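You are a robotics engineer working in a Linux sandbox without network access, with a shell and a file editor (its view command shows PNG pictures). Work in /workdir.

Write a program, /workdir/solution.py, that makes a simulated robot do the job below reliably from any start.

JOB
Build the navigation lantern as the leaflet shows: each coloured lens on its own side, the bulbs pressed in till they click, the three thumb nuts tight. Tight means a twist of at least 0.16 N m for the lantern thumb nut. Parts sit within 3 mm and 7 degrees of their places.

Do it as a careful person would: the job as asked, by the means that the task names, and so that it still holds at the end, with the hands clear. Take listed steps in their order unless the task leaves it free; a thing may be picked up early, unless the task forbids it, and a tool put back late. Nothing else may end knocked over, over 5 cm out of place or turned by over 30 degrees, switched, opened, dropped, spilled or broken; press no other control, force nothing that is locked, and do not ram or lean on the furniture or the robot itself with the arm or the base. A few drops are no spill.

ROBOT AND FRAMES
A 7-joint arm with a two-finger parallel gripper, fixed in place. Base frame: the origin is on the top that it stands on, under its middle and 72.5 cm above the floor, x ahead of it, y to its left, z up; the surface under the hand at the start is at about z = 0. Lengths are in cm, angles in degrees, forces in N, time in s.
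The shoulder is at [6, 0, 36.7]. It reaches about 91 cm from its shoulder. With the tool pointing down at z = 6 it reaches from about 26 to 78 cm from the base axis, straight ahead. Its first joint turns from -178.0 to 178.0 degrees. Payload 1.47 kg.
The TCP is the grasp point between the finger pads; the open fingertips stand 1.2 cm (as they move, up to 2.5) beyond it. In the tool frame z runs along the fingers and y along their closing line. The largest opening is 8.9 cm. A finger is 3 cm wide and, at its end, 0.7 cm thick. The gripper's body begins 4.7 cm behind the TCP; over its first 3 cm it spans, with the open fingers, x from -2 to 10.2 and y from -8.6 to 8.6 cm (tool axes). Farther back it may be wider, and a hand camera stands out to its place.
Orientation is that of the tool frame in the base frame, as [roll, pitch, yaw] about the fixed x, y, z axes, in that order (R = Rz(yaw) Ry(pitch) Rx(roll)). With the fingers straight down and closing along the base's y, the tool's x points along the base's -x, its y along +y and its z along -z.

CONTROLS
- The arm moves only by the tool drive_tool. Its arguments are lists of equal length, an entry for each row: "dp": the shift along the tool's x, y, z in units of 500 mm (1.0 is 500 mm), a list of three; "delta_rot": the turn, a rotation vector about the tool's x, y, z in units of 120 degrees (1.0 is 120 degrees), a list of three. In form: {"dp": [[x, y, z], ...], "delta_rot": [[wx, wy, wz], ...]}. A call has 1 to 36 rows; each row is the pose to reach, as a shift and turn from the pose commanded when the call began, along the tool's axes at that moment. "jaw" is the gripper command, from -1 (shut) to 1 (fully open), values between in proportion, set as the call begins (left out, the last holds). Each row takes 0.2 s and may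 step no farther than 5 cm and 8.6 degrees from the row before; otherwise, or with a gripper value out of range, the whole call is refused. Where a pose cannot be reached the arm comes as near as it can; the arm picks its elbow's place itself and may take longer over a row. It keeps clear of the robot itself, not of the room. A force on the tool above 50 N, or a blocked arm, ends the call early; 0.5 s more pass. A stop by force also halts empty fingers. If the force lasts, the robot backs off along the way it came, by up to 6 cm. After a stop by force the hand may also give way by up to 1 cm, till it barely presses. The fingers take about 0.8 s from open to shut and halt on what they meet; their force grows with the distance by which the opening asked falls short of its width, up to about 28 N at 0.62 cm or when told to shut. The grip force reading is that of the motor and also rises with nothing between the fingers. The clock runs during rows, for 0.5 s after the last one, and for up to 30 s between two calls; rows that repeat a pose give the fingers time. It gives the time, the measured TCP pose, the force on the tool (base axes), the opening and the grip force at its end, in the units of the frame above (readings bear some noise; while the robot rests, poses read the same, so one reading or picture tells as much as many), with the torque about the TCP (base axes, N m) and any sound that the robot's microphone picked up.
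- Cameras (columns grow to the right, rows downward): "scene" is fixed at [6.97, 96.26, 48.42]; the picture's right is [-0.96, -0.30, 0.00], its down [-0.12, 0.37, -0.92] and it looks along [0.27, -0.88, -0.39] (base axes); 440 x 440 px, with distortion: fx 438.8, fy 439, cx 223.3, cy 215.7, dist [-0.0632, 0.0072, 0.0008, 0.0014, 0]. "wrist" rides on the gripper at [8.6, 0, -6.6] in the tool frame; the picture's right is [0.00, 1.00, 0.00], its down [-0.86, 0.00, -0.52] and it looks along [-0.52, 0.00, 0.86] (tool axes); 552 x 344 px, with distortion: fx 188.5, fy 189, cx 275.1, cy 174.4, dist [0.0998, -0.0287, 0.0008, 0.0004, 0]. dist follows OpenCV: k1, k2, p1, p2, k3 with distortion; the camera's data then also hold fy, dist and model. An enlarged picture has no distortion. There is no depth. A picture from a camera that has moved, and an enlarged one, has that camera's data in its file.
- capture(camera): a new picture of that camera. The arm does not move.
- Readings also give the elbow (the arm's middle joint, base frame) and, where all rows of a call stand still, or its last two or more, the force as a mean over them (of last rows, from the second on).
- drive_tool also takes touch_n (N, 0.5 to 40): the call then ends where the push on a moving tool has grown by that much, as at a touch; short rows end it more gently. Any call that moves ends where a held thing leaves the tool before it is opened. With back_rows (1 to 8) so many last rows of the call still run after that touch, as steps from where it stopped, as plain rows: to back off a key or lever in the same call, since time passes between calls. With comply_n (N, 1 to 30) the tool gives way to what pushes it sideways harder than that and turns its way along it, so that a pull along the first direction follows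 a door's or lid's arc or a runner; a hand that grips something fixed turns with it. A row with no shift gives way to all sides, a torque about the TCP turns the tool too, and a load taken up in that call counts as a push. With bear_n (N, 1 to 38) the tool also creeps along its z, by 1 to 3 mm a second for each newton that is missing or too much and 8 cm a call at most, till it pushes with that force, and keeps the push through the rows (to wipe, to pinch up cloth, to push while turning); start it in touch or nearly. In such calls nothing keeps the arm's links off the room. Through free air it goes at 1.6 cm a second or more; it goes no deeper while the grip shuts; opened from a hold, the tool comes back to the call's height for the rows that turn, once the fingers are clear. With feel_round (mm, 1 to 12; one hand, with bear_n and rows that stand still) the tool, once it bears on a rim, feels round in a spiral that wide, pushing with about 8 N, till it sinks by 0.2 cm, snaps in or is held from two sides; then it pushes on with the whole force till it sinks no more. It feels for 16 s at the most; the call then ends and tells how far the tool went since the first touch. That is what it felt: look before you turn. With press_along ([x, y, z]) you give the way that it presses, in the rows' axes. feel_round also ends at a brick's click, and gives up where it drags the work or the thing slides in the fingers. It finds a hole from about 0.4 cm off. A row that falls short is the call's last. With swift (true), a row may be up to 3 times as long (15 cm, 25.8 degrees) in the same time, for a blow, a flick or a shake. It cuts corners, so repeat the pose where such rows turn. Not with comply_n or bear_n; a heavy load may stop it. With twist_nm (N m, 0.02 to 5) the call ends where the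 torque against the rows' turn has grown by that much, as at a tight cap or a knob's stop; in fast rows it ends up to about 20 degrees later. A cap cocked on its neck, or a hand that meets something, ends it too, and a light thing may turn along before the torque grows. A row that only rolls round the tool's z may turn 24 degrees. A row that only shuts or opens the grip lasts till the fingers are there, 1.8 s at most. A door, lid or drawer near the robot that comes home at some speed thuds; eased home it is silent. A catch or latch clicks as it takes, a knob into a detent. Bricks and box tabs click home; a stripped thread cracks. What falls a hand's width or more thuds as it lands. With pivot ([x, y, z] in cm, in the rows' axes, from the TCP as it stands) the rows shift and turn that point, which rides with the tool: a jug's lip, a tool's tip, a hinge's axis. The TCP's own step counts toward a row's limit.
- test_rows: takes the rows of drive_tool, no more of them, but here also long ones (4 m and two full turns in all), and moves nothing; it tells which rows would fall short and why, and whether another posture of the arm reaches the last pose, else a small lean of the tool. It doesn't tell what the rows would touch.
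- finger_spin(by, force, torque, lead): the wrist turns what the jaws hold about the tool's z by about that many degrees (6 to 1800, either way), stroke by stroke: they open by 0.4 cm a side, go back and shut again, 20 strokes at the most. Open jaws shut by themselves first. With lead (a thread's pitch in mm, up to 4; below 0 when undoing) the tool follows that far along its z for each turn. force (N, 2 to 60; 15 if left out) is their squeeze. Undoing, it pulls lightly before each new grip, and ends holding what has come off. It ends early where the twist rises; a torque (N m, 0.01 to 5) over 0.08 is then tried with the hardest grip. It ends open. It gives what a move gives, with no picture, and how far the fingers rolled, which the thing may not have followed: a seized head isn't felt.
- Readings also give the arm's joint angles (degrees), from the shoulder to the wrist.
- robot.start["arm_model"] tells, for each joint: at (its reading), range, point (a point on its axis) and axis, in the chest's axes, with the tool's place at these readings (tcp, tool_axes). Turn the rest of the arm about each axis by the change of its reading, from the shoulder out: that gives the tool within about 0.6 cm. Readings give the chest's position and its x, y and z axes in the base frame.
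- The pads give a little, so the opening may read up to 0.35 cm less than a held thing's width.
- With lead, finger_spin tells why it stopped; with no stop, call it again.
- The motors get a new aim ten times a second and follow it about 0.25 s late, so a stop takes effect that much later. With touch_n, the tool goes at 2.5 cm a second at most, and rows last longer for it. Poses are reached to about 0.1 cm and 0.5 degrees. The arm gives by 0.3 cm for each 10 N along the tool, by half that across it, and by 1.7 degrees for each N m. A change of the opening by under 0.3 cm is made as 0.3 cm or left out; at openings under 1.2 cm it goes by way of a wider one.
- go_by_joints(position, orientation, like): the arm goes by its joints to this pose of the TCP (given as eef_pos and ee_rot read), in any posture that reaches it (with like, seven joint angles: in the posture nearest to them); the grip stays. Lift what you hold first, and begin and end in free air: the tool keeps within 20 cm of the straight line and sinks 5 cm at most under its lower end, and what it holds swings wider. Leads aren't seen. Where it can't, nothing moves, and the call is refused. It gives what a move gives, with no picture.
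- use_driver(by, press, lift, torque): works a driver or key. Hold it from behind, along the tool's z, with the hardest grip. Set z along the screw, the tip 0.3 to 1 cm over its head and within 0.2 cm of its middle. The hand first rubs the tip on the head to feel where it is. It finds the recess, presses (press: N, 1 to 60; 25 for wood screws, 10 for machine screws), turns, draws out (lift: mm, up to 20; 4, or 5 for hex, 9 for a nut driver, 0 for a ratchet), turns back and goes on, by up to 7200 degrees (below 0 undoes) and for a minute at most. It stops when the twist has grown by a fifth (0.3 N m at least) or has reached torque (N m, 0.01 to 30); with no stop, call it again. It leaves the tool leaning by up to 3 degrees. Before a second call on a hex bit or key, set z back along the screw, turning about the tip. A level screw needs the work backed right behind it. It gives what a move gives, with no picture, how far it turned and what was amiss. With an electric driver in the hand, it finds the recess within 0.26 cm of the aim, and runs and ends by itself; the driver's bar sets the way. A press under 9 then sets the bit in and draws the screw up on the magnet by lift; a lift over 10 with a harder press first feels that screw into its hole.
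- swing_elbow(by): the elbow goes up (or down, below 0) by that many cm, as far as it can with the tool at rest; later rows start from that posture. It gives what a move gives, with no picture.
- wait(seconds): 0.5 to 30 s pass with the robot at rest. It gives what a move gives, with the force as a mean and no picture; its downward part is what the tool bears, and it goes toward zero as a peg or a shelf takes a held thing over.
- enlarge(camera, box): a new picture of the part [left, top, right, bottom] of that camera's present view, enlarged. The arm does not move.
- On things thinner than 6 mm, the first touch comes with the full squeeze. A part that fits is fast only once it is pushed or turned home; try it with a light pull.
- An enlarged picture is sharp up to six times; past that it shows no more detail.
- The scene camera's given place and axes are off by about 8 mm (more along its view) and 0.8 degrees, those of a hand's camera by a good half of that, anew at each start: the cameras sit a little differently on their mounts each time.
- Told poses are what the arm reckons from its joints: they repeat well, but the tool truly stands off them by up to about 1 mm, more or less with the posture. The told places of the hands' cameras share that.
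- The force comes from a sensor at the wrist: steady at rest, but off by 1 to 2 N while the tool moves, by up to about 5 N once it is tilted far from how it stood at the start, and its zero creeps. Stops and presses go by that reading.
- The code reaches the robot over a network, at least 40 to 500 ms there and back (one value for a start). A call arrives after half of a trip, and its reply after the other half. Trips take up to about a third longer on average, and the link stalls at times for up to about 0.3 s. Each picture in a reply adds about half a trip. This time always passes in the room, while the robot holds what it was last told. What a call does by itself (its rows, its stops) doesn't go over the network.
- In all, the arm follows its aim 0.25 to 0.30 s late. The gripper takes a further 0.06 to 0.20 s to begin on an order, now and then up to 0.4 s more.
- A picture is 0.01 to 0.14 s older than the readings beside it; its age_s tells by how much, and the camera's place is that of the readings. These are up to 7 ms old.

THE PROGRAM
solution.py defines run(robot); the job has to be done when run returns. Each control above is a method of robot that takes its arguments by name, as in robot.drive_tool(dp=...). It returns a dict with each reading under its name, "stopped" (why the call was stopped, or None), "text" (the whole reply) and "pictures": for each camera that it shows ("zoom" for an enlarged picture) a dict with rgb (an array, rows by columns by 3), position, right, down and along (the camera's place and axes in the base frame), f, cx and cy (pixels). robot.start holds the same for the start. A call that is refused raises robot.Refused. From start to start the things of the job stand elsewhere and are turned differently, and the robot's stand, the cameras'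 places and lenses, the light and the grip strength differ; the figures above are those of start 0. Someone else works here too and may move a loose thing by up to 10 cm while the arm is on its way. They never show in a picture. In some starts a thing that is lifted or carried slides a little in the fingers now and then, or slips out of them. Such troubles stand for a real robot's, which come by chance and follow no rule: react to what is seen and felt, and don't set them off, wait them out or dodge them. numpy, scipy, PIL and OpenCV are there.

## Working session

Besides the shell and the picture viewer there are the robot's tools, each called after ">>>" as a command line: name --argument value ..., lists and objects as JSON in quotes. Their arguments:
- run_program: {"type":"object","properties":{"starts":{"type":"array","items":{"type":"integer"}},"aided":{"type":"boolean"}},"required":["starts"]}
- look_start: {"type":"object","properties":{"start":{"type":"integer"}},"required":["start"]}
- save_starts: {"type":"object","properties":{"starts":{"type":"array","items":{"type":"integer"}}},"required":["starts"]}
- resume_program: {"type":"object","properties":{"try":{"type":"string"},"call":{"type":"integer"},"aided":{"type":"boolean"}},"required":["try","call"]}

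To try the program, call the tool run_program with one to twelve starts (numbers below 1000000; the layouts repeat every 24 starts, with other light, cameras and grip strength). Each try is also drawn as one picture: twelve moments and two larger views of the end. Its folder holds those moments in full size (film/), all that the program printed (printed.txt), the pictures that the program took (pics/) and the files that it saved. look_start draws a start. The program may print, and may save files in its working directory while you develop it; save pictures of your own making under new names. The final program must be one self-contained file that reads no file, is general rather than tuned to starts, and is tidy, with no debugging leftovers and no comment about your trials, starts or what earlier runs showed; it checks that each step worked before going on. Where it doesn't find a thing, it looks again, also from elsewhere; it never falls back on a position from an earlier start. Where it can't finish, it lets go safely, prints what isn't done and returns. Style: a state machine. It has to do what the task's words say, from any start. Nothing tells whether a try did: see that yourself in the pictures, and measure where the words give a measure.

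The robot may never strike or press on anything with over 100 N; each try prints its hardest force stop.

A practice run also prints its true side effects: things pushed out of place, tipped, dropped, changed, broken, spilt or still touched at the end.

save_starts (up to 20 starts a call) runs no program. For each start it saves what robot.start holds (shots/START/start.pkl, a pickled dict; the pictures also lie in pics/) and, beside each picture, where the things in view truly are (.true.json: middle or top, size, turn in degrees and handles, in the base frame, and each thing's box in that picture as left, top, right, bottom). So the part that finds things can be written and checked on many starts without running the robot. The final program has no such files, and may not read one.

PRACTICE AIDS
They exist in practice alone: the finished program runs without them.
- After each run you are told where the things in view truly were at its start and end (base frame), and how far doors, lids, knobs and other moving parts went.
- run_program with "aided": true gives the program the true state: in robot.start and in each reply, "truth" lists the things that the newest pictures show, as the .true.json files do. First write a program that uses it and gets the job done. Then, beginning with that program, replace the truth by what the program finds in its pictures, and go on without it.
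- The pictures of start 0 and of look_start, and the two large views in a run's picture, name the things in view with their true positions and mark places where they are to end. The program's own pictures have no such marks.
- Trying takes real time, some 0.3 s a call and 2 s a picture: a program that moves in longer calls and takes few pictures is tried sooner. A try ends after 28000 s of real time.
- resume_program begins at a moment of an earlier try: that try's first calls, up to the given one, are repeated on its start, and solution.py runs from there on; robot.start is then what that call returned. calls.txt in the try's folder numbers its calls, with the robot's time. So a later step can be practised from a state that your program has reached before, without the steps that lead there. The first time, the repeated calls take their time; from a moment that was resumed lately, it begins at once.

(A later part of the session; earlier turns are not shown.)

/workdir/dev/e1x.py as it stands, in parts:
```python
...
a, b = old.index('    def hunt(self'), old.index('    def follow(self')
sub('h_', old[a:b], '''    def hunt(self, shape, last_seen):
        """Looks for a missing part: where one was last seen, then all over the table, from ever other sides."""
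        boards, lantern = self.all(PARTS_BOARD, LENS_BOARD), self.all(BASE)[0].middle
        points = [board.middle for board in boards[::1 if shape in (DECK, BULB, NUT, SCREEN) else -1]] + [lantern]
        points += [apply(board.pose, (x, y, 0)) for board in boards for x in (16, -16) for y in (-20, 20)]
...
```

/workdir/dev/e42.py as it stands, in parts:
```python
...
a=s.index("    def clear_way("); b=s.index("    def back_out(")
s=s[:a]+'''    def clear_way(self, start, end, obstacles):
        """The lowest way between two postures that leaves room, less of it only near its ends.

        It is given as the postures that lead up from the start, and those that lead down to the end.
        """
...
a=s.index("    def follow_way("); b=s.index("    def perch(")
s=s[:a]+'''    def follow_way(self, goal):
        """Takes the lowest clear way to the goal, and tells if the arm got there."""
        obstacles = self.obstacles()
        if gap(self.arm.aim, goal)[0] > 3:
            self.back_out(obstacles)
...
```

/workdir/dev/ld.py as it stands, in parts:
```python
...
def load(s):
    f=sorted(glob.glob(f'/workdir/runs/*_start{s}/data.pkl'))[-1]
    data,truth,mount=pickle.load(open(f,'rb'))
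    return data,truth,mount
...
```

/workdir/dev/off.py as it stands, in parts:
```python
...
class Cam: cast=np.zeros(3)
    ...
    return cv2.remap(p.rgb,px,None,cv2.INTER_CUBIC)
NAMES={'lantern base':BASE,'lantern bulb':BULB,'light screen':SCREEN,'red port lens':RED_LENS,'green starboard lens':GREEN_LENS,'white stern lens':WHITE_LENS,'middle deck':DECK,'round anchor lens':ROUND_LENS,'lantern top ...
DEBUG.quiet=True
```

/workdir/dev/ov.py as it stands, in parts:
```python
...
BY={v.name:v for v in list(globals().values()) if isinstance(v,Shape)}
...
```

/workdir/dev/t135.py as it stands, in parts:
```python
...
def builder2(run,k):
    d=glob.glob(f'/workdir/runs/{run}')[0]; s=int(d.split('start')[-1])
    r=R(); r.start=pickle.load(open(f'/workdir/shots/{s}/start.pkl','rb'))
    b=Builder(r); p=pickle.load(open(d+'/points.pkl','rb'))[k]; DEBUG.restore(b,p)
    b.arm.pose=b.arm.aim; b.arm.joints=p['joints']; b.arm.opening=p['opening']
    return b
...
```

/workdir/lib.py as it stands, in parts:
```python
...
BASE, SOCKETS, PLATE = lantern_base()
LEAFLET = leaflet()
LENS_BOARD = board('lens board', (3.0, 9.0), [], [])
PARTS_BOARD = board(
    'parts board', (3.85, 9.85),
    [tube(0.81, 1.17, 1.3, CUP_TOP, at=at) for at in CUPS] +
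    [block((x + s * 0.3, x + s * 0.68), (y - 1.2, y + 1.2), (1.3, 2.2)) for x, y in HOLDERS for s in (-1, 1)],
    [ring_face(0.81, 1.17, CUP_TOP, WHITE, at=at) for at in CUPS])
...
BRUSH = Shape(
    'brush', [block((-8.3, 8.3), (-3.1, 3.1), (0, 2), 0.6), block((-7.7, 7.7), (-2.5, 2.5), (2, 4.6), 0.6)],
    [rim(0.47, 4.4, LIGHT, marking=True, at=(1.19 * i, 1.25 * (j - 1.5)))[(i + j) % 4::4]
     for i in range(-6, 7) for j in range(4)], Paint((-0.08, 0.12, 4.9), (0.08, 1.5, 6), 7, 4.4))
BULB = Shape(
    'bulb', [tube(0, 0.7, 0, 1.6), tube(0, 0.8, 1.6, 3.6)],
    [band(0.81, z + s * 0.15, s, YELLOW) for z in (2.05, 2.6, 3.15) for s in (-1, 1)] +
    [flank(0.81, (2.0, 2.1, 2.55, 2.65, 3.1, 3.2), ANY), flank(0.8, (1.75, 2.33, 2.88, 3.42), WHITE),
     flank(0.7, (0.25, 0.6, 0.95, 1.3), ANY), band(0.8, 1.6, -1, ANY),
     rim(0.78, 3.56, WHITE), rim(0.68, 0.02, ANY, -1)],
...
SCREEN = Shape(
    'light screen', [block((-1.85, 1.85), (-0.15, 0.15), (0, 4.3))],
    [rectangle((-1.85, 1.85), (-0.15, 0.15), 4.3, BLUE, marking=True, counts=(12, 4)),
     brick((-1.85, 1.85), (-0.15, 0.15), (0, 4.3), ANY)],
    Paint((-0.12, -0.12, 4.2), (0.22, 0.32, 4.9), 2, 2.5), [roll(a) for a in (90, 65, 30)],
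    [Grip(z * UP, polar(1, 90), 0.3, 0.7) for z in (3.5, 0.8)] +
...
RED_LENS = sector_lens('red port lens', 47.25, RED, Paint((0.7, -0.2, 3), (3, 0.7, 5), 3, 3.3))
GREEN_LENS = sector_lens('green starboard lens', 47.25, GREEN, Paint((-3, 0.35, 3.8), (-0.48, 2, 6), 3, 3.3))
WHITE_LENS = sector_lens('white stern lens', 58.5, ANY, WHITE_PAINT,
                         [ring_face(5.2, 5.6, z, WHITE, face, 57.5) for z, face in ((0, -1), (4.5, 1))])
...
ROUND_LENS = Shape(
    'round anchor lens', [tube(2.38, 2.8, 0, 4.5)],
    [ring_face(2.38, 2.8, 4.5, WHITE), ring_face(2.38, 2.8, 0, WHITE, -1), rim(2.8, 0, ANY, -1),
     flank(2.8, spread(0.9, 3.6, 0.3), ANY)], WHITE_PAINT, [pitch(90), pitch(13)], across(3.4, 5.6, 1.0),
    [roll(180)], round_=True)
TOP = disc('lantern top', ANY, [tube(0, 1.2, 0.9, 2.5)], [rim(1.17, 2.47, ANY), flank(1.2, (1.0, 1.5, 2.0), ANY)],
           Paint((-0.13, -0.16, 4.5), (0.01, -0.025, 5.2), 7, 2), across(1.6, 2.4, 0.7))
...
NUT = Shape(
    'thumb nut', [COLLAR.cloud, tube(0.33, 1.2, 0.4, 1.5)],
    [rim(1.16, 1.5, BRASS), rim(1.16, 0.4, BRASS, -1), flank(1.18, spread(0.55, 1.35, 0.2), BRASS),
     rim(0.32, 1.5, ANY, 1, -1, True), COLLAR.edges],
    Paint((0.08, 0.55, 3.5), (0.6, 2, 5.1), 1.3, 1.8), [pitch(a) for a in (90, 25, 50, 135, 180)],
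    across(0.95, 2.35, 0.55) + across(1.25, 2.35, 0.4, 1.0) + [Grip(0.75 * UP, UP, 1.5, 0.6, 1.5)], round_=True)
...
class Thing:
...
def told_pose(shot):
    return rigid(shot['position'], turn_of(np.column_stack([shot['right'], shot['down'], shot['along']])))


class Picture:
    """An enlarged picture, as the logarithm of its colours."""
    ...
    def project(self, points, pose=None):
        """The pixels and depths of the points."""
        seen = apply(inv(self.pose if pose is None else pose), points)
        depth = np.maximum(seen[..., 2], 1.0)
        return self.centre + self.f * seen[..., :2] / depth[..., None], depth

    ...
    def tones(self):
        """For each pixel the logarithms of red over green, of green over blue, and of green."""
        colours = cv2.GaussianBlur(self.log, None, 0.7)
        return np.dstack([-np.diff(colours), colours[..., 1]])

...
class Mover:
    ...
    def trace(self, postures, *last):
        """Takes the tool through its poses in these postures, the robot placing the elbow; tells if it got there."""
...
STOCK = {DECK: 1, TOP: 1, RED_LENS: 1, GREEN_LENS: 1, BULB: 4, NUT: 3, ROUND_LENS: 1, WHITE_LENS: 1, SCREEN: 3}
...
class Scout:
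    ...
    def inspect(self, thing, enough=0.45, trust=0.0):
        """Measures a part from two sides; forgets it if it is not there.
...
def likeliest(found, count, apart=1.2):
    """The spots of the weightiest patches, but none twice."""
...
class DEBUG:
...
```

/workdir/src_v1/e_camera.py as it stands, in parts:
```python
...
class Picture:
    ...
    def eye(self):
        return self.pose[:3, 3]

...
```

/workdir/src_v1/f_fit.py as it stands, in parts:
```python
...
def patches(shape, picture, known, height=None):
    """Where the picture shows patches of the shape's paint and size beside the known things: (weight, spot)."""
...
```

```bash
cd /workdir && awk '/== CHOOSE 9/{f=1} f' runs/049_start159/log.txt | grep -v "swing\|>" | head -60 | cut -c1-150
```

```text
722/1340 == CHOOSE 9
722/1340 checkpoint 13
729/1348 #192 inspect middle deck (38.37 -23.30 1.61|h179.9 t0.1) 0.90 [0.9 0.9]
729/1348 #193 holes middle deck (38.37 -23.30 1.61|h179.9 t0.1) 0.90
729/1352 == PICK 9
740/1363 #194 last look middle deck (38.40 -23.32 1.58|h180.0 t0.1) 0.86 [0.03 -0.02 -0.02]
744/1367 closed 2.20 2.20 lean 0.07
746/1369 == CARRY 9
746/1370 #195 in hand middle deck (38.38 -23.34 6.06|h180.0 t0.1) 0.81 0.81 0 [0.06 -0.02 0.06] [-0.28 0.01 -0.02]
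752/1381 == SEAT 9
752/1384 #196 in hand middle deck (34.88 -5.00 16.52|h-2.5 t0.2) 0.77 0.77 0 [0.04 -0.01 0.06] [-0.13 -0.17 0.05]
752/1386 #197 sight lantern base (34.78 -5.00 -0.02|h-2.4 t0.0) 0.30 [-0.08 0.02 0] [0 0 0.02]
755/1387 lower to 7.80 with 4 at 7.78 [-0.1 -0.3 -0.9]
755/1389 #198 in hand middle deck (34.78 -5.09 15.66|h-2.7 t0.2) 0.77 0.77 0 [0.05 -0.01 0.06] [-0.12 -0.18 0.13]
755/1391 #199 sight lantern base (34.76 -5.00 -0.02|h-2.5 t0.0) 0.29 [-0.1 0.02 0] [0 0 -0.01]
757/1393 lower to 7.50 with 4 at 7.52 [0.3 -0.2 -1.2]
758/1395 lower to 6.30 with 3 at 6.29 [0.2 -0.1 -1]
762/1401 lower to -0.15 with 7 at 0.01 [-0.3 -0.3 0]
764/1405 == CHECK 9
764/1406 #200 check middle deck (34.90 -4.98 7.86|h-2.5 t0.4) 0.84 [0.05 0.03 -0.02] 0.08
770/1415 #201 inspect middle deck (34.94 -5.00 7.91|h-2.5 t0.3) 0.74 [0 0.74]
770/1415 #202 holes middle deck (34.94 -5.00 7.91|h-2.6 t0.3) 0.65
770/1416 == CHOOSE 10
770/1416 checkpoint 14
773/1423 #203 examine bulb (27.57 -36.79 3.31|h50.4 t136.8) 0.60
773/1424 #204 examine bulb (25.51 -31.27 0.82|h-22.3 t43.7) 0.61
773/1426 #205 examine bulb (28.55 -25.90 3.14|h-6.8 t126.5) 0.48
773/1427 #206 examine bulb (28.47 -20.63 3.23|h-36.4 t127.1) 0.52
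773/1429 #207 examine bulb (19.06 -35.98 1.44|h-46.4 t60.7) 0.19
773/1431 #208 examine bulb (23.68 -24.98 2.29|h168.8 t107.9) 0.28
773/1433 #209 examine bulb (33.23 -14.46 3.25|h88.9 t111.7) 0.17
773/1435 #210 examine bulb (23.95 -37.52 0.89|h6.6 t78.3) 0.20
773/1437 #211 examine bulb (35.64 -17.41 2.00|h-172.5 t75.1) 0.16
773/1440 #212 examine bulb (27.44 -31.83 1.65|h-1.5 t26.2) 0.54
773/1442 #213 examine bulb (39.95 -41.44 0.45|h-170.8 t47.5) 0.16
788/1450 #214 inspect bulb (25.94 -31.48 1.51|h-15.0 t34.8) 0.14 [0 0.14]
793/1457 #215 inspect bulb (27.41 -37.66 3.83|h40.6 t152.0) 0.17 [0 0.17]
798/1464 #216 inspect bulb (27.67 -31.02 0.74|h23.4 t17.6) 0.03 [0 0.03]
803/1472 #217 inspect bulb (28.48 -20.50 3.59|h-33.4 t130.4) 0.17 [0 0.17]
807/1481 #218 examine bulb (30.22 11.81 4.55|h179.9 t173.9) 0.02
807/1484 #219 examine bulb (26.37 14.43 4.46|h-179.1 t172.6) 0.02
807/1485 #220 examine bulb (39.41 12.44 1.69|h90.6 t71.8) 0.05
807/1487 #221 examine bulb (30.15 26.53 1.71|h60.2 t90.3) 0.08
807/1489 #222 examine bulb (36.93 21.81 1.64|h0.3 t94.5) 0.11
807/1490 #223 examine bulb (32.33 20.47 2.90|h-92.9 t106.8) 0.12
807/1492 #224 examine bulb (38.62 20.47 2.78|h38.5 t107.6) 0.05
815/1499 #225 examine bulb (27.78 -34.78 2.89|h53.0 t113.1) 0.51
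815/1501 #226 examine bulb (26.50 -32.18 1.38|h88.0 t61.9) 0.51
815/1503 #227 examine bulb (27.31 -22.34 3.50|h77.7 t118.4) 0.55
815/1505 #228 examine bulb (27.96 -17.48 3.20|h53.7 t120.0) 0.40
815/1507 #229 examine bulb (35.24 -23.81 1.71|h-176.0 t94.1) 0.13
815/1510 #230 examine bulb (19.06 -39.35 1.72|h81.3 t75.6) 0.30
815/1511 #231 examine bulb (31.26 13.13 0.91|h-0.0 t3.1) 0.02
815/1513 #232 examine bulb (18.98 -16.04 1.90|h13.9 t73.2) 0.19
815/1516 #233 examine bulb (19.57 -34.32 2.53|h96.0 t80.9) 0.22
815/1518 #234 examine bulb (31.12 -39.74 1.50|h82.7 t70.9) 0.33
815/1520 #235 examine bulb (25.66 8.72 0.88|h2.7 t13.7) 0.15
828/1527 #236 inspect bulb (27.15 -22.63 4.12|h73.4 t124.9) 0.08 [0 0.08]
833/1535 #237 inspect bulb (26.39 -32.04 1.15|h83.3 t57.2) 0.13 [0 0.13]
838/1542 #238 inspect bulb (27.36 -34.78 2.66|h56.8 t108.8) 0.09 [0 0.09]
```

```bash
cd /workdir && cat src/h_scout.py; awk '/== CHOOSE 10/{f=1} f' runs/049_start159/log.txt | grep -E "bulb \((4[6-9]|5[0-3])\.[0-9]+ -3[3-9]" | head -20 | cut -c1-120; grep -E "bulb \((4[6-9]|5[0-3])\.[0-9]+ -3[3-9]" runs/049_start159/log.txt runs/049_start135/log.txt | head | cut -c1-150
```

```text
# ---------------------------------------------------------------------------------------------------------- scout

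STOCK = {DECK: 1, TOP: 1, RED_LENS: 1, GREEN_LENS: 1, BULB: 4, NUT: 3, ROUND_LENS: 1, WHITE_LENS: 1, SCREEN: 3}
CALIBRATION_VIEWS = [(32, 0, (20, 0)), (20, 25, (32, 0)), (22, 30, (0, 30)), (44, 30, (30, 0)), (22, 30, (0, -30)),
                     (19, 10, (15, 0)), (26, 42, (20, 0))]
BOARD_TONE = np.array([0.171, 0.328, 5.12])
FARTHEST = 86.0
ANYWAY = (1, 1, 1, 10, 10, 10)
LEVEL = (1, 1, 0.03, 0, 0, 5)
SNUG = (0.04, 0.04, 0.04, 0.5, 0.5, 0.5)


class Scout:
    """Finds the things, and keeps their poses up to date."""

    def __init__(self, mover):
        self.mover, self.arm, self.camera, self.things = mover, mover.arm, mover.camera, mover.things
        self.surveys = self.searches = 0

    def all(self, *shapes):
        return [thing for thing in self.things if thing.shape in shapes]

    def missing(self):
        return [shape for shape, count in STOCK.items() if len(self.all(shape)) < count]

    def overview(self, azimuths):
        """Wide pictures from high above the table."""
        pictures = []
        for azimuth in azimuths:
            pose = self.mover.perch(azimuth)
            if not self.arm.settle(pose, self.arm.chain.postures(pose)[0][0]):
                self.mover.travel(pose)
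            pictures.append(self.camera.shoot(apply(pose @ self.camera.mount, 40 * UP), 100))
        return pictures

    def survey(self):
        """Finds the leaflet and the base, calibrates the camera, then finds both boards and looks them over."""
        self.arm.drive([shift(z=max(0.0, 40 - self.arm.aim[2, 3])) @ self.arm.aim])
        self.things.clear()
        aside = (0, 12, -12, 6, -6)[self.surveys % 5]
        self.surveys += 1
        pictures, further = self.overview(np.array([-50, 0, 50]) + aside), np.array([90, 25, -25, -90]) + aside
        self.judge_light(pictures)
        for shape in (LEAFLET, BASE, LENS_BOARD, LENS_BOARD):
            while not self.find_scenery(shape, pictures):
                if len(pictures) > len(further):
                    raise Setback('no sight of the ' + shape.name)
                pictures += self.overview(further)
                self.judge_light(pictures)
            if shape is BASE:
                self.calibrate(self.things[-1])
        parts, lenses = self.tell_boards_apart(pictures)
        self.find_scenery(BRUSH, pictures)
        for thing in self.all(LEAFLET):
            thing.pose = fit(thing.shape, thing.pose, pictures, LEVEL, 1.0)
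        self.search(lenses.middle, [TOP, RED_LENS, GREEN_LENS, ROUND_LENS, WHITE_LENS])
        self.search(parts.middle, [DECK, BULB, NUT, SCREEN])

    def judge_light(self, pictures):
        """Takes the colour cast and the exposure from the tone of the wooden boards."""
        offsets = np.concatenate([picture.tones().reshape(-1, 3) for picture in pictures]) - BOARD_TONE
        cast = np.zeros(3)
        for window in ((0.13, 0.09, 0.4), (0.06, 0.07, 0.25), (0.04, 0.06, 0.2)):
            wooden = offsets[(abs(offsets - cast) < window).all(1)]
            cast = np.median(wooden, 0) if len(wooden) else cast
        self.camera.cast = np.minimum(cast, 0.2)
        DEBUG.say('cast', cast * 100)  # DEBUG

    def find_scenery(self, shape, pictures):
        """Looks for a large thing that stands on the table, and tells if it was there."""
        found = [locate(shape, spot, [picture] + [other for other in pictures if other is not picture], None)
                 for picture in pictures for spot in likeliest(patches(shape, picture, self.things), 2)]
        found = [(score, pose) for score, pose in found
                 if score and all(gap(pose, other.pose)[0] > 10 for other in self.things)]
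        score, pose = max(found, key=lambda item: item[0], default=(0, None))
        DEBUG.note('scenery', shape, pose, pictures, score)  # DEBUG
        if score > (0.45 if shape is LENS_BOARD else 0.35):
            self.things.append(Thing(shape, pose))
            return True
        return False

    def tell_boards_apart(self, pictures):
        """The parts board, which is the one with the cups, and the lens board, which faces the same way."""
        options = [(board, board.pose @ spin(angle)) for board in self.all(LENS_BOARD) for angle in (0, 180)]
        scores = [support(CUP_RINGS, fit(CUP_RINGS, pose, pictures, (0.3, 0.3, 0.03, 0, 0, 1), 0.3), pictures)
                  for _, pose in options]
        DEBUG.say('cups', *scores)  # DEBUG
        if max(scores) < sorted(scores)[-2] + 0.12:
            raise Setback('no sight of the cups on the parts board')
        parts, pose = options[np.argmax(scores)]
        parts.shape, parts.pose = PARTS_BOARD, pose
        lenses = self.all(LENS_BOARD)[0]
        if parts.pose[:3, 0] @ lenses.pose[:3, 0] < 0:
            lenses.pose = lenses.pose @ spin(180)
        return parts, lenses

    def calibrate(self, base):
        """Fits the camera's place on the hand, with the base's pose, to varied views of the sockets."""
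        pictures = []
        for distance, slant, sight in CALIBRATION_VIEWS:
            point = apply(base.pose, SOCKET_TOP * UP)
            self.mover.look_from(point, distance, slant, sight, [seen.eye for seen in pictures[-2:]], [base])
            if not pictures:
                score, pose = locate(BASE, point, [self.camera.shoot(point, 13)], None)
                base.pose = pose if score else base.pose
            pictures.append(self.camera.shoot(point, 5))
        results = []
        for guess in [0 * UP, *polar(0.7, range(0, 360, 45)), *polar(1.3, range(0, 360, 45))]:
            self.camera.correction, pose = rigid(guess), rigid(pictures[0].told[:3, :3] @ guess) @ base.pose
            for reach in (0.8, 0.3, 0.1):
                pose = fit(SOCKETS, shift(z=-pose[2, 3]) @ pose, pictures, (2, 2, 0.05, 0, 0, 5), reach,
                           camera_slack=(0.5, 0.5, 0.5, 0.7, 0.7, 0.7))
            scores = sorted(support(SOCKETS, pose, [picture]) for picture in pictures)
            results.append((scores[1], pose, self.camera.correction))
            if scores[0] > 0.7:
                break
        score, base.pose, self.camera.correction = max(results, key=lambda result: result[0])
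        DEBUG.note('calibrated', SOCKETS, base.pose, pictures, score, len(results), self.camera.correction)  # DEBUG
        if score < 0.5:
            self.camera.correction = np.eye(4)
            raise Setback('the views of the base do not agree')

    def search(self, point, shapes, slant=0.0):
        """Looks over the table around the point for missing parts of these shapes."""
        self.mover.look_from(point, 38, slant, ignoring=self.things)
        tiles = [self.camera.shoot(point + [x, y, 1], 14) for x in (-12, 12) for y in (-12, 12)]
        for board in self.all(PARTS_BOARD, LENS_BOARD):
            if norm(board.middle - point) < 12:
                board.pose = fit(board.shape, board.pose, tiles, LEVEL, 1.0)
        if not self.all(BRUSH):
            self.find_scenery(BRUSH, tiles)
        doubtful = []
        for shape in [shape for shape in STOCK if shape in shapes]:
            known = [thing for thing in self.things if thing.shape not in (PARTS_BOARD, LENS_BOARD)]
            found = [(weight, spot) for tile in tiles for weight, spot in patches(shape, tile, known)
                     if self.plausible(shape, spot)]
            for spot in self.berths(shape) + likeliest(found, 7):
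                if (shape in self.missing() and any(tile.shows(spot) for tile in tiles)
                        and all(norm((other.middle - spot)[:2]) > 1.4 for other in self.all(shape))):
                    score, thing = self.examine(shape, spot)
                    if score > 0.75:
                        self.admit(thing)
                    elif score > 0.5:
                        doubtful.append((score, thing))
        for _, thing in sorted(doubtful, key=lambda item: -item[0]):
            if thing.shape in self.missing() and self.admit(thing):
                self.confirm(thing)

    def plausible(self, shape, spot):
        """Whether a part can be there: in reach, and near the boards or the lantern, as far as it may have rolled."""
        nearest = min(norm((thing.middle - spot)[:2]) for thing in self.all(PARTS_BOARD, LENS_BOARD, BASE))
        return norm((spot - self.arm.chain.shoulder)[:2]) < FARTHEST and nearest < (40 if shape.round else 25)

    def credit(self, shape, pose):
        """A screen hardly shows against a dark table, and is believed more readily where it stands in a holder."""
        if shape is not SCREEN or pose is None:
            return 0.0
        board = self.all(PARTS_BOARD)[0]
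        return 0.2 * any(unlikeness(shape, pose, in_holder(board, holder)) < 1.3 for holder in HOLDERS)

    def berths(self, shape):
        """The spots on the parts board that are made for the shape."""
        spots = {BULB: CUPS, SCREEN: HOLDERS}.get(shape, [])
        return [apply(self.all(PARTS_BOARD)[0].pose, (x, y, BOARD_TOP + shape.middle[2])) for x, y in spots]

    def examine(self, shape, spot):
        """How well an enlarged picture shows a thing of that shape at the spot, and that thing."""
        picture = self.camera.shoot(spot, 1.3 * shape.radius + 1.5)
        score, pose = locate(shape, spot, [picture], self.mover.obstacles())
        DEBUG.note('examine', shape, pose, [picture], score)  # DEBUG
        return score + self.credit(shape, pose), score and Thing(shape, shape.standard(pose))

    def admit(self, thing):
        """Adds a thing, unless another is known to be in its place."""
        free = all(norm(other.middle - thing.middle) > 1.2 for other in self.things if not other.shape.slab)
        if free:
            self.things.append(thing)
        return free

    def confirm(self, thing):
        """Keeps a doubtful find only if a close look bears it out."""
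        try:
            return self.inspect(thing, 0.6)
        except Setback:
            self.things.remove(thing)
            return False

    def hunt(self, shape, last_seen):
        """Looks for a missing part: where one was last seen, then all over the table, from ever other sides."""
        boards, lantern = self.all(PARTS_BOARD, LENS_BOARD), self.all(BASE)[0].middle
        points = [board.middle for board in boards[::1 if shape in (DECK, BULB, NUT, SCREEN) else -1]] + [lantern]
        points += [apply(board.pose, (x, y, 0)) for board in boards for x in (16, -16) for y in (-20, 20)]
        count = len(self.all(shape))
        for point in last_seen + points:
            self.searches += 1
            with contextlib.suppress(Setback):
                self.search(point * [1, 1, 0], [other for other in self.missing() if other is not SCREEN] + [shape],
                            (25, 0, 35)[self.searches % 3])
                if len(self.all(shape)) == count and norm((point - lantern)[:2]) < 9:
                    self.search_lantern(shape, lantern)
            if len(self.all(shape)) > count:
                return
        raise Setback('no sight of a ' + shape.name)

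    def search_lantern(self, shape, lantern):
        """Looks for a part that has fallen on or into the lantern, at any height where two views agree on it."""
        pictures = self.views(lantern, 11, (5, 30), self.things, 28)
        found = [(min(a[0], b[0]) - 0.1 * norm(a[1] - b[1]), a[1]) for height in np.arange(1.5, 17, 0.75)
                 for a, b in itertools.product(*[patches(shape, picture, [], height) for picture in pictures])
                 if norm(a[1] - b[1]) < 0.5 + 0.2 * shape.radius and norm((a[1] - lantern)[:2]) < 11]
        found = [locate(shape, spot, pictures, None) for spot in likeliest(found, 14)]
        for score, pose in sorted(found, key=lambda item: -item[0]):
            DEBUG.note('on lantern', shape, pose, pictures, score)  # DEBUG
            if score > 0.35 and all(unlikeness(shape, pose, other.pose) > 1.5 for other in self.all(shape)):
                self.things.append(Thing(shape, pose))
                if self.confirm(self.things[-1]):
                    return

    def follow(self, base, riders):
        """Looks whether the base has been moved, and if so moves it in the mind, with the parts that ride on it."""
        point = base.pose[:3, 3]
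        pictures = self.views(point, 22, (0, 25), self.things, 36)
        known = support(PLATE, fit(PLATE, base.pose, pictures, SNUG, 0.1), pictures)
        score, pose = locate(PLATE, point, pictures, None, 11)
        DEBUG.note('follow', PLATE, pose, pictures, score, known)  # DEBUG
        if score > max(known + 0.1, 0.4):
            pose = min((pose, pose @ spin(180)), key=lambda other: gap(other, base.pose)[1])
            change = shift(z=-pose[2, 3]) @ pose @ inv(base.pose)
            for thing in [base] + riders:
                thing.pose = change @ thing.pose

    def views(self, point, radius, slants, ignoring, distance=25):
        """Close pictures of a place from different sides."""
        pictures = []
        sight = (0, 0) if self.mover.held else (20, 0)
        for slant in slants:
            self.mover.look_from(point, distance, slant, sight, [picture.eye for picture in pictures], ignoring)
            pictures.append(self.camera.shoot(point, radius))
        return pictures

    def inspect(self, thing, enough=0.45, trust=0.0):
        """Measures a part from two sides; forgets it if it is not there.

        With trust, another pose than the known one must be borne out better by so much.
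        """
        shape = thing.shape
        pictures = self.views(thing.middle, 1.2 * shape.radius + 1.5, (15, 30), [thing])
        obstacles = self.mover.obstacles(thing)
        poses = [locate(shape, thing.middle, pictures, obstacles)[1], thing.pose]
        poses = [fit(shape, pose, pictures, ANYWAY, 0.15, obstacles=obstacles) for pose in poses if pose is not None]
        poses += [fit(shape, thing.pose, pictures, SNUG, 0.08, obstacles=obstacles)] if trust else []
        scores = np.array([min(support(shape, pose, [picture], obstacles) for picture in pictures)
                           + self.credit(shape, pose) for pose in poses])
        scores[-1] += trust
        scores[[obstacles.swallows(apply(pose, shape.cloud)) for pose in poses]] = 0
        score, pose = scores.max(), poses[scores.argmax()]
        DEBUG.note('inspect', shape, pose, pictures, score, scores)  # DEBUG
        if score < enough:
            self.things.remove(thing)
            return False
        if shape in (DECK, TOP, NUT):
            pose = turned_by_collar(pose, pictures) if shape is NUT else turned_by_holes(shape, pose, pictures)
        thing.pose = obstacles.grounded(shape, shape.standard(pose))
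        return True


def in_holder(board, holder):
    """The pose of a screen that stands in that holder of the parts board."""
    return board.pose @ shift(*holder, BOARD_TOP) @ spin(90)


def likeliest(found, count, apart=1.2):
    """The spots of the weightiest patches, but none twice."""
    spots = []
    for _, spot in sorted(found, key=lambda patch: -patch[0]):
        if len(spots) < count and all(norm(spot - other) > apart for other in spots):
            spots.append(spot)
    return spots


def turned_by_collar(pose, pictures):
    """A nut has the same outline either way up; it is upside down if its collar shows."""
    flipped = fit(NUT, pose @ shift(z=1.9) @ roll(180), pictures, (0.2, 0.2, 0.2, 3, 3, 3), 0.15)
    DEBUG.say('collar', support(COLLAR, flipped, pictures))  # DEBUG
    return flipped if pose[2, 2] > 0.7 and support(COLLAR, flipped, pictures) > 0.48 else pose


def turned_by_holes(shape, pose, pictures):
    """The pose of a disc with its holes where the pictures show them."""
    holes = Shape('holes', [shape.cloud], [shape.edges[(shape.edges[:, 2] == 0.5) & (shape.edges[:, 12] > 0)]],
                  shape.paint)
    poses = [pose for _, pose in scan(holes, [pose @ spin(angle) for angle in range(360)], pictures[0], 0.15, 0)[:30:3]]
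    poses = [fit(holes, pose, pictures, (0, 0, 0, 0, 0, 3), 0.2, frame=pose) for pose in poses]
    pose = max(poses, key=lambda pose: support(holes, pose, pictures))
    DEBUG.note('holes', shape, pose, pictures, support(holes, pose, pictures))  # DEBUG
    return fit(shape, pose, pictures, ANYWAY, 0.08)
932/1726 #295 examine bulb (46.35 -36.96 3.32|h78.8 t128.3) 0.50
1322/2361 #520 examine bulb (49.71 -37.75 2.50|h14.0 t113.6) 0.30
1602/2859 #658 examine bulb (46.35 -39.90 1.61|h-141.4 t84.2) 0.35
runs/049_start159/log.txt:347/715 #107 inspect bulb (47.21 -39.88 0.86|h-145.5 t45.7) 0.23 [0.23 0.12]
runs/049_start159/log.txt:932/1726 #295 examine bulb (46.35 -36.96 3.32|h78.8 t128.3) 0.50
runs/049_start159/log.txt:1322/2361 #520 examine bulb (49.71 -37.75 2.50|h14.0 t113.6) 0.30
runs/049_start159/log.txt:1602/2859 #658 examine bulb (46.35 -39.90 1.61|h-141.4 t84.2) 0.35
runs/049_start135/log.txt:61/187 #23 examine bulb (50.84 -34.89 0.40|h-147.5 t86.4) 0.83
runs/049_start135/log.txt:151/355 #41 inspect bulb (50.84 -34.94 0.77|h-51.2 t89.4) 0.81 [0.81 0.81]
runs/049_start135/log.txt:163/373 #42 last look bulb (50.86 -34.88 0.75|h-138.1 t89.4) 0.81 [0.02 0.06 -0.01]
runs/049_start135/log.txt:168/384 #43 in hand bulb (50.90 -34.93 5.09|h-136.6 t88.0) 0.70 0.71 0 [-0.18 0.08 0.1] [-0.06 -1.51 -0.11]
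```

```bash
cd /workdir && grep -n "^class Picture" -A75 src/e_camera.py | grep -A28 "def tones"; grep -n "^def patches" -A42 src/*.py | cut -d- -f3- | cut -c1-130; grep "cast\|scenery" runs/049_start159/log.txt | cut -c1-110; ls runs/049_start159/pics | head -4; ls runs/049_start159/pics | wc -l; cat dev/ov.py
```

```text
67-    def tones(self):
68-        """For each pixel the logarithms of red over green, of green over blue, and of green."""
69-        colours = cv2.GaussianBlur(self.log, None, 0.7)
70-        return np.dstack([-np.diff(colours), colours[..., 1]])
71-
72-    def on_level(self, pixels, height):
73-        """The points at that height which the pixels show."""
74-        rays = np.insert((pixels - self.centre) / self.f, 2, 1, axis=-1) @ self.pose[:3, :3].T
75-        return self.eye + rays * (height - self.eye[2]) / np.minimum(rays[..., 2:], -0.01)
76-
77-    def shows(self, points, border=4):
78-        """Which of the points are in the picture and not behind a finger."""
79-        pixels, depth = self.project(points)
80-        inside = ((pixels > border) & (pixels < self.size - border)).all(-1) & (depth > 1)
81-        low, high, _ = hand_boxes(self.opening + 0.15 if self.opening > 1 else 0, self.opening + 0.3)
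82-        eye = apply(inv(self.tool), self.eye)
83-        rays = apply(inv(self.tool), points)[..., None, :] - eye + 1e-9
84-        a, b = (low[:12] - eye) / rays, (high[:12] - eye) / rays
85-        enter, leave = np.minimum(a, b).max(-1), np.maximum(a, b).min(-1)
86-        return inside & ~((enter < leave) & (enter < 1) & (leave > 0)).any(-1)
src/f_fit.py:122:def patches(shape, picture, known, height=None):
    """Where the picture shows patches of the shape's paint and size beside the known things: (weight, spot)."""
    paint, cell = shape.paint, min(shape.paint.size / 5, 0.5)
    tones, cast = picture.tones(), picture.camera.cast
    tones -= np.where(tones[..., 2:] < OVEREXPOSED, cast, np.clip(tones, np.minimum(cast, 0), np.maximum(cast, 0)))
    painted = cv2.inRange(tones, paint.low, paint.high)
    for cloud in [STAND] + [thing.cloud for thing in known]:
        pixels, depth = picture.project(cloud[::3])
        if depth.min() > 1:
            cv2.fillConvexPoly(painted, cv2.convexHull(pixels.round().astype(np.int32)), 0)
    corners = np.clip(picture.on_level(picture.size * CORNERS[:4, 1:], 0.0), *WORKSPACE)
    xs, ys = [np.arange(low, high + cell, cell) for low, high in zip(corners.min(0)[:2], corners.max(0))]
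    spots = np.stack(np.broadcast_arrays(xs, ys[:, None], height or paint.height), -1)
    seen = cv2.remap(painted, picture.project(spots)[0].astype(np.float32), None, cv2.INTER_LINEAR) / np.float32(255)
    size = paint.size / cell
    heap = cv2.GaussianBlur(seen, None, 0.6 * size, borderType=cv2.BORDER_CONSTANT)
    heap -= 0.7 * cv2.GaussianBlur(seen, None, 1.5 * size, borderType=cv2.BORDER_CONSTANT)
    tops = (heap == cv2.dilate(heap, np.ones((int(size) * 2 + 1,) * 2))) & (heap > paint.least)
    return [patch for patch, shown in zip(zip(heap[tops], spots[tops]), picture.shows(spots[tops])) if shown]


def locate(shape, spot, pictures, obstacles, span=None):
    """The likeliest pose of the shape near the spot, whichever way it lies, and the support for it.

    A part lies on the floor of the obstacles; without them, at the spot's height.
    """
    grain, scenery = max(0.2, shape.radius / 22), not shape.grips
    step = math.degrees(1.6 * grain / shape.radius)
    tried = []
    for rest in shape.rests:
        level = obstacles.floor(spot) if obstacles else spot[2] - np.ptp(apply(rest, shape.cloud)[:, 2]) / 2
        foot = spot * [1, 1, 0] + (0 if scenery else level) * UP
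        angles = [0] if shape.round and abs(rest[2, 2]) > 0.99 else np.arange(0, 360, step)
        poses, limit = [shape.lying(spin(angle) @ rest, foot) for angle in angles], len(tried) + 4
        for _, pose in scan(shape, poses, pictures[0], grain, span or 0.6 + 0.4 * shape.radius):
            if len(tried) < limit and all(unlikeness(shape, pose, other) > 4 * grain for other in tried[limit - 4:]):
                tried.append(pose)
    slack = (2, 2, 0.05, 0, 0, 5) if scenery else (1, 1, 1, 15, 15, 15) if len(pictures) > 1 else (1, 1, 0.4, 6, 6, 10)
    poses = [fit(shape, pose, pictures, slack, 2.5 * grain) for pose in tried]
    return max([(support(shape, pose, pictures), pose) for pose in poses], key=lambda item: item[0], default=(0, None))


def unlikeness(shape, a, b):
8/9 cast [1.01 1.43 21.3]
8/12 #0 scenery leaflet (48.22 -5.12 0.14|h1.3 t0.0) 0.59
8/15 #1 scenery lantern base (34.79 -4.55 0.09|h-1.7 t0.0) 0.66
34/48 #3 scenery lens board (31.54 -29.01 0.03|h180.0 t0.0) 0.80
34/50 #4 scenery lens board (30.45 20.66 0.01|h-4.2 t0.0) 0.73
34/56 #5 scenery brush (59.48 -41.53 -0.21|h-96.8 t0.0) 0.60
000_scene.json
000_scene.png
000_wrist.json
000_wrist.png
4864
"""ov.py RUN notes... : overlays; add r for raw"""
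import sys; sys.path.insert(0,'/workdir/dev')
from off import *
import json
BY={v.name:v for v in list(globals().values()) if isinstance(v,Shape)}
def trace(run):
    d=glob.glob(f'/workdir/runs/{run}*')[0] if not os.path.isdir(f'/workdir/runs/{run}') else f'/workdir/runs/{run}'
    return d,pickle.load(open(d+'/trace.pkl','rb')),sorted(glob.glob(d+'/pics/*_zoom.png'),key=lambda f:int(os.path.basename(f).split('_')[0]))
def note(tr,k):
    d,t,files=tr; label,name,pose,pics,corr=t[k][:5]; cam=Cam(); cam.correction=corr; out=[]
    for n,told,f,c,tool,op in pics:
        rgb=cv2.imread(files[n])[...,::-1].copy()
        p=Picture(dict(rgb=rgb,f=f,cx=c[0],cy=c[1],position=told[:3,3],right=told[:3,0],down=told[:3,1],along=told[:3,2]),cam,tool,op); p.rgb=rgb; out.append(p)
    return label,BY[name],pose,out
if __name__=='__main__':
    tr=trace(sys.argv[1]); ims=[]
    for a in sys.argv[2:]:
        label,shape,pose,pics=note(tr,int(a.rstrip('r')))
        for p in pics[:2]:
            im=draw(p,[(shape,pose)] if pose is not None and 'r' not in a else [],1)
            if pose is not None and 'r' not in a:
                for x,y in outline(shape.edges,pose,p).pixels: cv2.circle(im,(int(round(x*8)),int(round(y*8))),9,(255,0,255),-1,cv2.LINE_AA,3)
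            h,w=im.shape[:2]; im=im[:, max(0,(w-h)//2-20):(w+h)//2+20]
            im=cv2.resize(im,(round(im.shape[1]*330/h),330),interpolation=cv2.INTER_AREA); c=np.zeros((330,370,3),np.uint8); c[:,:min(370,im.shape[1])]=im[:,:370]
            cv2.putText(c,f'{a} {label}',(3,14),0,0.5,(255,255,0),1,cv2.LINE_AA); ims.append(c)
    cols=min(4,len(ims))
    while len(ims)%cols: ims.append(0*ims[0])
    cv2.imwrite('/workdir/pics/v.png',np.vstack([np.hstack(ims[i:i+cols]) for i in range(0,len(ims),cols)])[...,::-1])
```

```bash
cd /workdir && grep -n "^class Picture" -A22 src/e_camera.py | cut -d- -f2- | head -30; grep -n "OVEREXPOSED" src/*.py | head -2; cat > dev/t159.py <<'E'
from ov import *
run=sys.argv[1]; target=np.array(eval(sys.argv[2]))
d=f'/workdir/runs/{run}'
files=sorted(glob.glob(d+'/pics/*_zoom.png'),key=lambda f:int(os.path.basename(f).split('_')[0]))
ims=[];n=0
for f in files[:700]:
    j=json.load(open(f[:-4]+'.json'))
    cam=Cam(); cam.correction=np.eye(4)
    pos=np.array(j['position']); A=np.array([j['right'],j['down'],j['along']]); q=A@(target-pos)
    if q[2]<5: continue
    u=q[:2]/q[2]*j['f']+[j['cx'],j['cy']]; im=cv2.imread(f); h,w=im.shape[:2]; r=int(5*j['f']/q[2])
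    if 25<r<110 and r<u[0]<w-r and r<u[1]<h-r:
        x,y=u.astype(int); c=cv2.resize(im[y-r:y+r,x-r:x+r],(200,200),interpolation=cv2.INTER_CUBIC); cv2.putText(c,os.path.basename(f)[:-9],(3,14),0,0.5,(0,0,255),1); ims.append(c)
print(len(ims)); ims=ims[:12]
while len(ims)%6: ims.append(0*ims[0])
cv2.imwrite('/workdir/pics/v.png',np.vstack([np.hstack(ims[i:i+6]) for i in range(0,len(ims),6)]))
E
cd dev && python3 t159.py 049_start159 "[49.7,-36.2,0.8]"
```

```text
39:class Picture:
    """An enlarged picture, as the logarithm of its colours."""

    def __init__(self, shot, camera, tool, opening):
        self.log = np.log(shot['rgb'].astype(np.float32) + 12)
        self.f, self.centre = shot['f'], np.array([shot['cx'], shot['cy']])
        self.size = np.array(self.log.shape[1::-1])
        self.told, self.camera, self.tool, self.opening = told_pose(shot), camera, tool, opening
        self.number = DEBUG.number()  # DEBUG

    @property
    def pose(self):
        return self.told @ self.camera.correction

    @property
    def eye(self):
        return self.pose[:3, 3]

    def project(self, points, pose=None):
        """The pixels and depths of the points."""
        seen = apply(inv(self.pose if pose is None else pose), points)
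        depth = np.maximum(seen[..., 2], 1.0)
        return self.centre + self.f * seen[..., :2] / depth[..., None], depth
src/f_fit.py:6:OVEREXPOSED = 5.55
src/f_fit.py:126:    tones -= np.where(tones[..., 2:] < OVEREXPOSED, cast, np.clip(tones, np.minimum(cast, 0), np.maximum(cast, 0)))
19
```

View /workdir/pics/v.png

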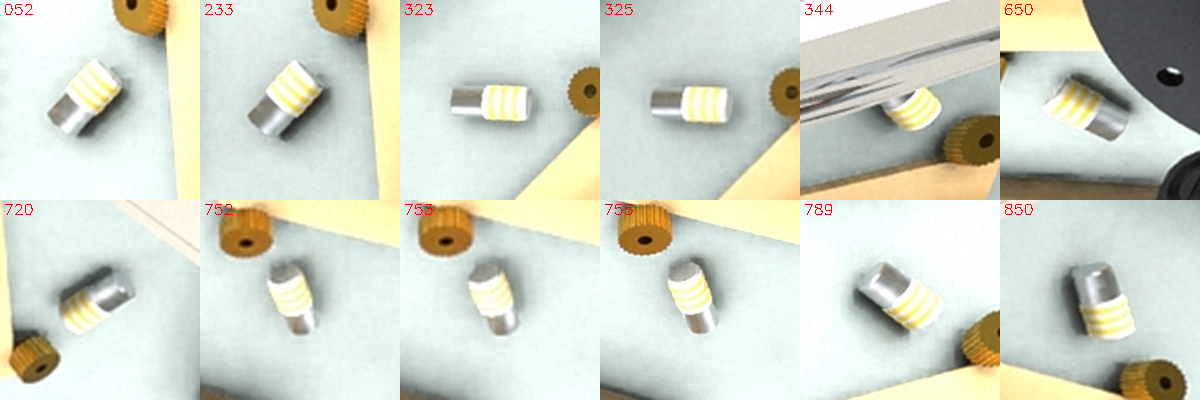

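```bash
cd /workdir && sed -n '/^def scan/,/^def patches/p' src/f_fit.py | head -48; cat > dev/t159b.py <<'E'
from ov import *
def pic(f,cast,corr):
    j=json.load(open(f[:-4]+'.json')); cam=Cam(); cam.correction=corr; cam.cast=cast
    rgb=cv2.imread(f)[...,::-1].copy(); shot=dict(j,rgb=rgb); told=told_pose(shot)
    p=Picture(shot,cam,told@inv(MOUNT),8.89); p.rgb=rgb; return p
d='/workdir/runs/049_start159'; pt=pickle.load(open(d+'/points.pkl','rb'))[14]; MOUNT=pt['mount']
target=np.array([49.7,-36.2,0.8]); DEBUG.quiet=True
if __name__=='__main__':
  for n in (52,233,720,752,753,755,789,850):
    p=pic(f'{d}/pics/{n:03d}_zoom.png',pt['cast'],pt['correction'])
    f=sorted(patches(BULB,p,[]),key=lambda a:-a[0])
    px=p.project(target)[0].astype(int); r=int(1.6*p.f/p.project(target)[1]); t=p.tones()[px[1]-r:px[1]+r,px[0]-r:px[0]+r].reshape(-1,3); y=t[np.argsort(-t[:,1])[:len(t)//25]].mean(0)
    print(n,p.size,len(f),[round(float(w),2) for w,s in f[:8]],'bulb:',[(i,round(float(w),2)) for i,(w,s) in enumerate(f) if norm((s-target)[:2])<2],'stripe tone',y)
E
cd dev && python3 t159b.py
```

```text
def scan(shape, poses, picture, grain, span):
    """Slides each pose over a level grid, span to either side; gives (score, pose) at the best place of each."""
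    ticks = np.arange(-round(span / grain), round(span / grain) + 1) * grain
    grid = np.stack([*np.meshgrid(ticks, ticks), np.zeros((len(ticks),) * 2)], -1).reshape(-1, 3)
    found, blurred = [], None
    for pose in poses:
        seen = outline(shape.edges, pose, picture)
        if len(seen.points) < max(10, 0.4 * seen.facing):
            continue
        some = np.linspace(0, len(seen.points) - 1, min(len(seen.points), 90)).astype(int)
        width = max(0.75 * grain * seen.scale.mean(), 1.0)
        blurred = cv2.GaussianBlur(picture.log, None, 0.5 * width) if blurred is None else blurred
        pixels = picture.project(apply(pose, seen.points[some])[:, None] + grid)[0]
        across = width * seen.normals[some, None]
        steps = contrast(picture.sample(pixels - across, blurred) - picture.sample(pixels + across, blurred),
                         seen.tints[some])
        scores = (steps / (abs(steps) + 0.3)).mean(0)
        found.append((scores.max(), rigid(grid[scores.argmax()]) @ pose))
    return sorted(found, key=lambda item: -item[0])


def patches(shape, picture, known, height=None):
52 [552 347] 31 [0.59, 0.58, 0.57, 0.55, 0.55, 0.54, 0.54, 0.53] bulb: [(27, 0.24)] stripe tone [0.047 0.488 5.482]
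233 [552 347] 20 [0.63, 0.6, 0.6, 0.59, 0.58, 0.57, 0.56, 0.56] bulb: [(19, 0.28)] stripe tone [0.067 0.558 5.423]
720 [552 347] 28 [0.62, 0.59, 0.57, 0.57, 0.56, 0.56, 0.55, 0.55] bulb: [(25, 0.34)] stripe tone [0.075 0.423 5.279]
752 [552 347] 12 [0.62, 0.6, 0.58, 0.57, 0.55, 0.54, 0.53, 0.5] bulb: [(11, 0.14)] stripe tone [0.014 0.239 5.508]
753 [552 347] 31 [0.6, 0.58, 0.57, 0.56, 0.56, 0.56, 0.55, 0.55] bulb: [(30, 0.09)] stripe tone [0.02  0.231 5.512]
755 [552 347] 23 [0.59, 0.56, 0.55, 0.53, 0.47, 0.46, 0.45, 0.44] bulb: [(14, 0.2)] stripe tone [0.011 0.371 5.536]
789 [552 347] 13 [0.57, 0.54, 0.54, 0.51, 0.49, 0.48, 0.48, 0.48] bulb: [(12, 0.26)] stripe tone [0.055 0.542 5.453]
850 [552 347] 6 [0.59, 0.56, 0.41, 0.32, 0.15, 0.08] bulb: [(3, 0.32)] stripe tone [0.066 0.444 5.332]
```

```bash
cd /workdir && grep -n "Paint(" src/c_shapes.py | sed -E 's/.*(Paint\(\([^)]*\), \([^)]*\)[^)]*\)).*/\1/' | tail -9; python3 -c "
import json;j=json.load(open('/workdir/shots/15/pics/000_scene.true.json'));print(str(j)[:300])"; cat > dev/t_rank.py <<'E'
from ov import *
import lib, inspect
DEBUG.quiet=True
src=inspect.getsource(lib.patches)
def variant(k,w):
    g=dict(vars(lib)); exec(src.replace("    heap = cv2.GaussianBlur(seen, None, 0.6", f"    seen -= {w} * cv2.morphologyEx(seen, cv2.MORPH_OPEN, cv2.getStructuringElement(cv2.MORPH_ELLIPSE, (int({k} * size) * 2 + 1,) * 2))\n    heap = cv2.GaussianBlur(seen, None, 0.6"),g); return g['patches']
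VS=[lib.patches,variant(1.25,0.8),variant(1.0,0.8),variant(1.0,1.0),variant(0.8,0.9)]
NAMES={'lantern bulb':BULB,'lantern thumb nut':NUT,'light screen':SCREEN,'white stern lens':WHITE_LENS,'round anchor lens':ROUND_LENS}
res={}
for d in sorted(glob.glob('/workdir/runs/04[259]_start*')):
    s=int(d.split('start')[-1]); _,t,files=trace(os.path.basename(d)); pt=pickle.load(open(d+'/points.pkl','rb'))[0]
    used={p[0] for n in t for p in n[3]}; cal=max(p[0] for n in t[:12] if n[0]=='calibrated' for p in n[3])
    free=[n for n in range(cal+1,cal+160) if n not in used][:8]
    if free[7]-free[4]!=3: print('skip',s); continue
    def pic(f):
        j=json.load(open(f[:-4]+'.json')); cam=Cam(); cam.correction=pt['correction']; cam.cast=pt['cast']
        shot=dict(j,rgb=cv2.imread(f)[...,::-1].copy()); return Picture(shot,cam,told_pose(shot)@inv(pt['mount']),8.89)
    tiles=[pic(files[n]) for n in free]
    truth={}
    for f in glob.glob(f'/workdir/shots/{s%24}/pics/*.true.json'):
        j=json.load(open(f)); j=j['things'] if isinstance(j,dict) else j
        for o in j:
            if o['name'] in NAMES: truth[(o['name'],tuple(np.round(o['middle'],0)))]=np.array(o['middle'])
    things=[Thing(BY[n],p) for n,p in pt['things']]; big=[x for x in things if x.shape in (PARTS_BOARD,LENS_BOARD,BASE)]
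    for name,shape in NAMES.items():
        order=list(STOCK); lens='lens' in name
        known=[x for x in things if x.shape in (LEAFLET,BASE,BRUSH) or x.shape in STOCK and (order.index(x.shape)<order.index(shape) and (x.shape in (TOP,RED_LENS,GREEN_LENS,ROUND_LENS) or not lens) or not lens and x.shape in (ROUND_LENS,WHITE_LENS))]
        ranks=[]
        for v in VS:
            found=[(w,sp) for tile in (tiles[:4] if lens else tiles[4:]) for w,sp in v(shape,tile,known) if min(norm((b.middle-sp)[:2]) for b in big)<(40 if shape.round else 25)]
            spots=likeliest(found,60)
            ranks.append([next((i for i,sp in enumerate(spots) if norm((sp-m)[:2])<1.2+0.4*shape.radius),99) for (n,_),m in truth.items() if n==name])
        res.setdefault(name,[]).append(np.array(ranks))
        if name=='lantern bulb' and np.max(ranks)>6: print(s,round(pt['cast'][2],2),ranks,flush=True)
for name,r in res.items():
    r=np.hstack(r); print(name,r.shape[1],'missed top7',(r>6).sum(1),'top12',(r>11).sum(1))
E
cd dev && timeout 550 python3 t_rank.py
```

```text
Paint((-0.035, -0.04, 5.33), (0.07, 0.12, 6), 3, 4, 0.035)
Paint((-0.08, 0.12, 4.9), (0.08, 1.5, 6), 7, 4.4)
Paint((-0.08, 0.2, 5.1), (0.085, 2, 6), 1, 2)
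Paint((-0.12, -0.12, 4.2), (0.22, 0.32, 4.9), 2, 2.5)
Paint((0.7, -0.2, 3), (3, 0.7, 5), 3, 3.3)
Paint((-3, 0.35, 3.8), (-0.48, 2, 6), 3, 3.3)
Paint((-0.12, -0.15, 3.5), (0.05, 0.03, 4.55), 7, 2)
Paint((-0.13, -0.16, 4.5), (0.01, -0.025, 5.2), 7, 2)
Paint((0.08, 0.55, 3.5), (0.6, 2, 5.1), 1.3, 1.8)
{'time_s': 0.0, 'things': [{'name': 'lantern base', 'centre': [34.8, -4.9, 7.5], 'size': [16.0, 17.0, 15.0], 'yaw': 88.0, 'tilt': 0, 'foot_top_z': [0.0, 15.0], 'box': [175, 189, 262, 276]}, {'name': 'red port lens', 'centre': [18.9, 14.6, 3.2], 'size': [8.2, 2.1, 4.5], 'yaw': -94.0, 'tilt': 0, 'footTraceback (most recent call last):
  File "/workdir/dev/t_rank.py", line 23, in <module>
    if o['name'] in NAMES: truth[(o['name'],tuple(np.round(o['middle'],0)))]=np.array(o['middle'])
                                                                                      ~^^^^^^^^^^
KeyError: 'middle'
```

```bash
cd /workdir/dev && sed -i "s/o\['middle'\]/o['centre']/g" t_rank.py && timeout 570 python3 t_rank.py
```

```text
106 -0.13 [[2, 1, 99, 0], [2, 1, 99, 0], [2, 1, 99, 0], [2, 1, 99, 0], [2, 1, 99, 0]]
107 0.1 [[99, 99, 99, 0], [99, 99, 99, 0], [99, 99, 99, 0], [99, 99, 99, 0], [99, 99, 99, 0]]
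108 -0.0 [[99, 99, 1, 0], [99, 99, 1, 0], [99, 99, 1, 0], [99, 99, 1, 0], [99, 99, 1, 0]]
112 0.06 [[99, 2, 1, 0], [99, 2, 1, 0], [99, 2, 1, 0], [99, 2, 1, 0], [99, 2, 1, 0]]
113 -0.05 [[99, 2, 0, 1], [99, 2, 0, 1], [99, 2, 0, 1], [99, 2, 0, 1], [99, 2, 0, 1]]
114 0.05 [[2, 99, 0, 1], [2, 99, 0, 1], [2, 99, 0, 1], [2, 99, 0, 1], [2, 99, 0, 1]]
117 -0.0 [[2, 0, 99, 1], [2, 0, 99, 1], [2, 0, 99, 1], [2, 0, 99, 1], [2, 0, 99, 1]]
118 -0.06 [[4, 0, 99, 1], [4, 0, 99, 1], [4, 0, 99, 1], [4, 0, 99, 1], [4, 0, 99, 1]]Traceback (most recent call last):
  File "/workdir/dev/t_rank.py", line 14, in <module>
    if free[7]-free[4]!=3: print('skip',s); continue
       ~~~~^^^
IndexError: list index out of range
```

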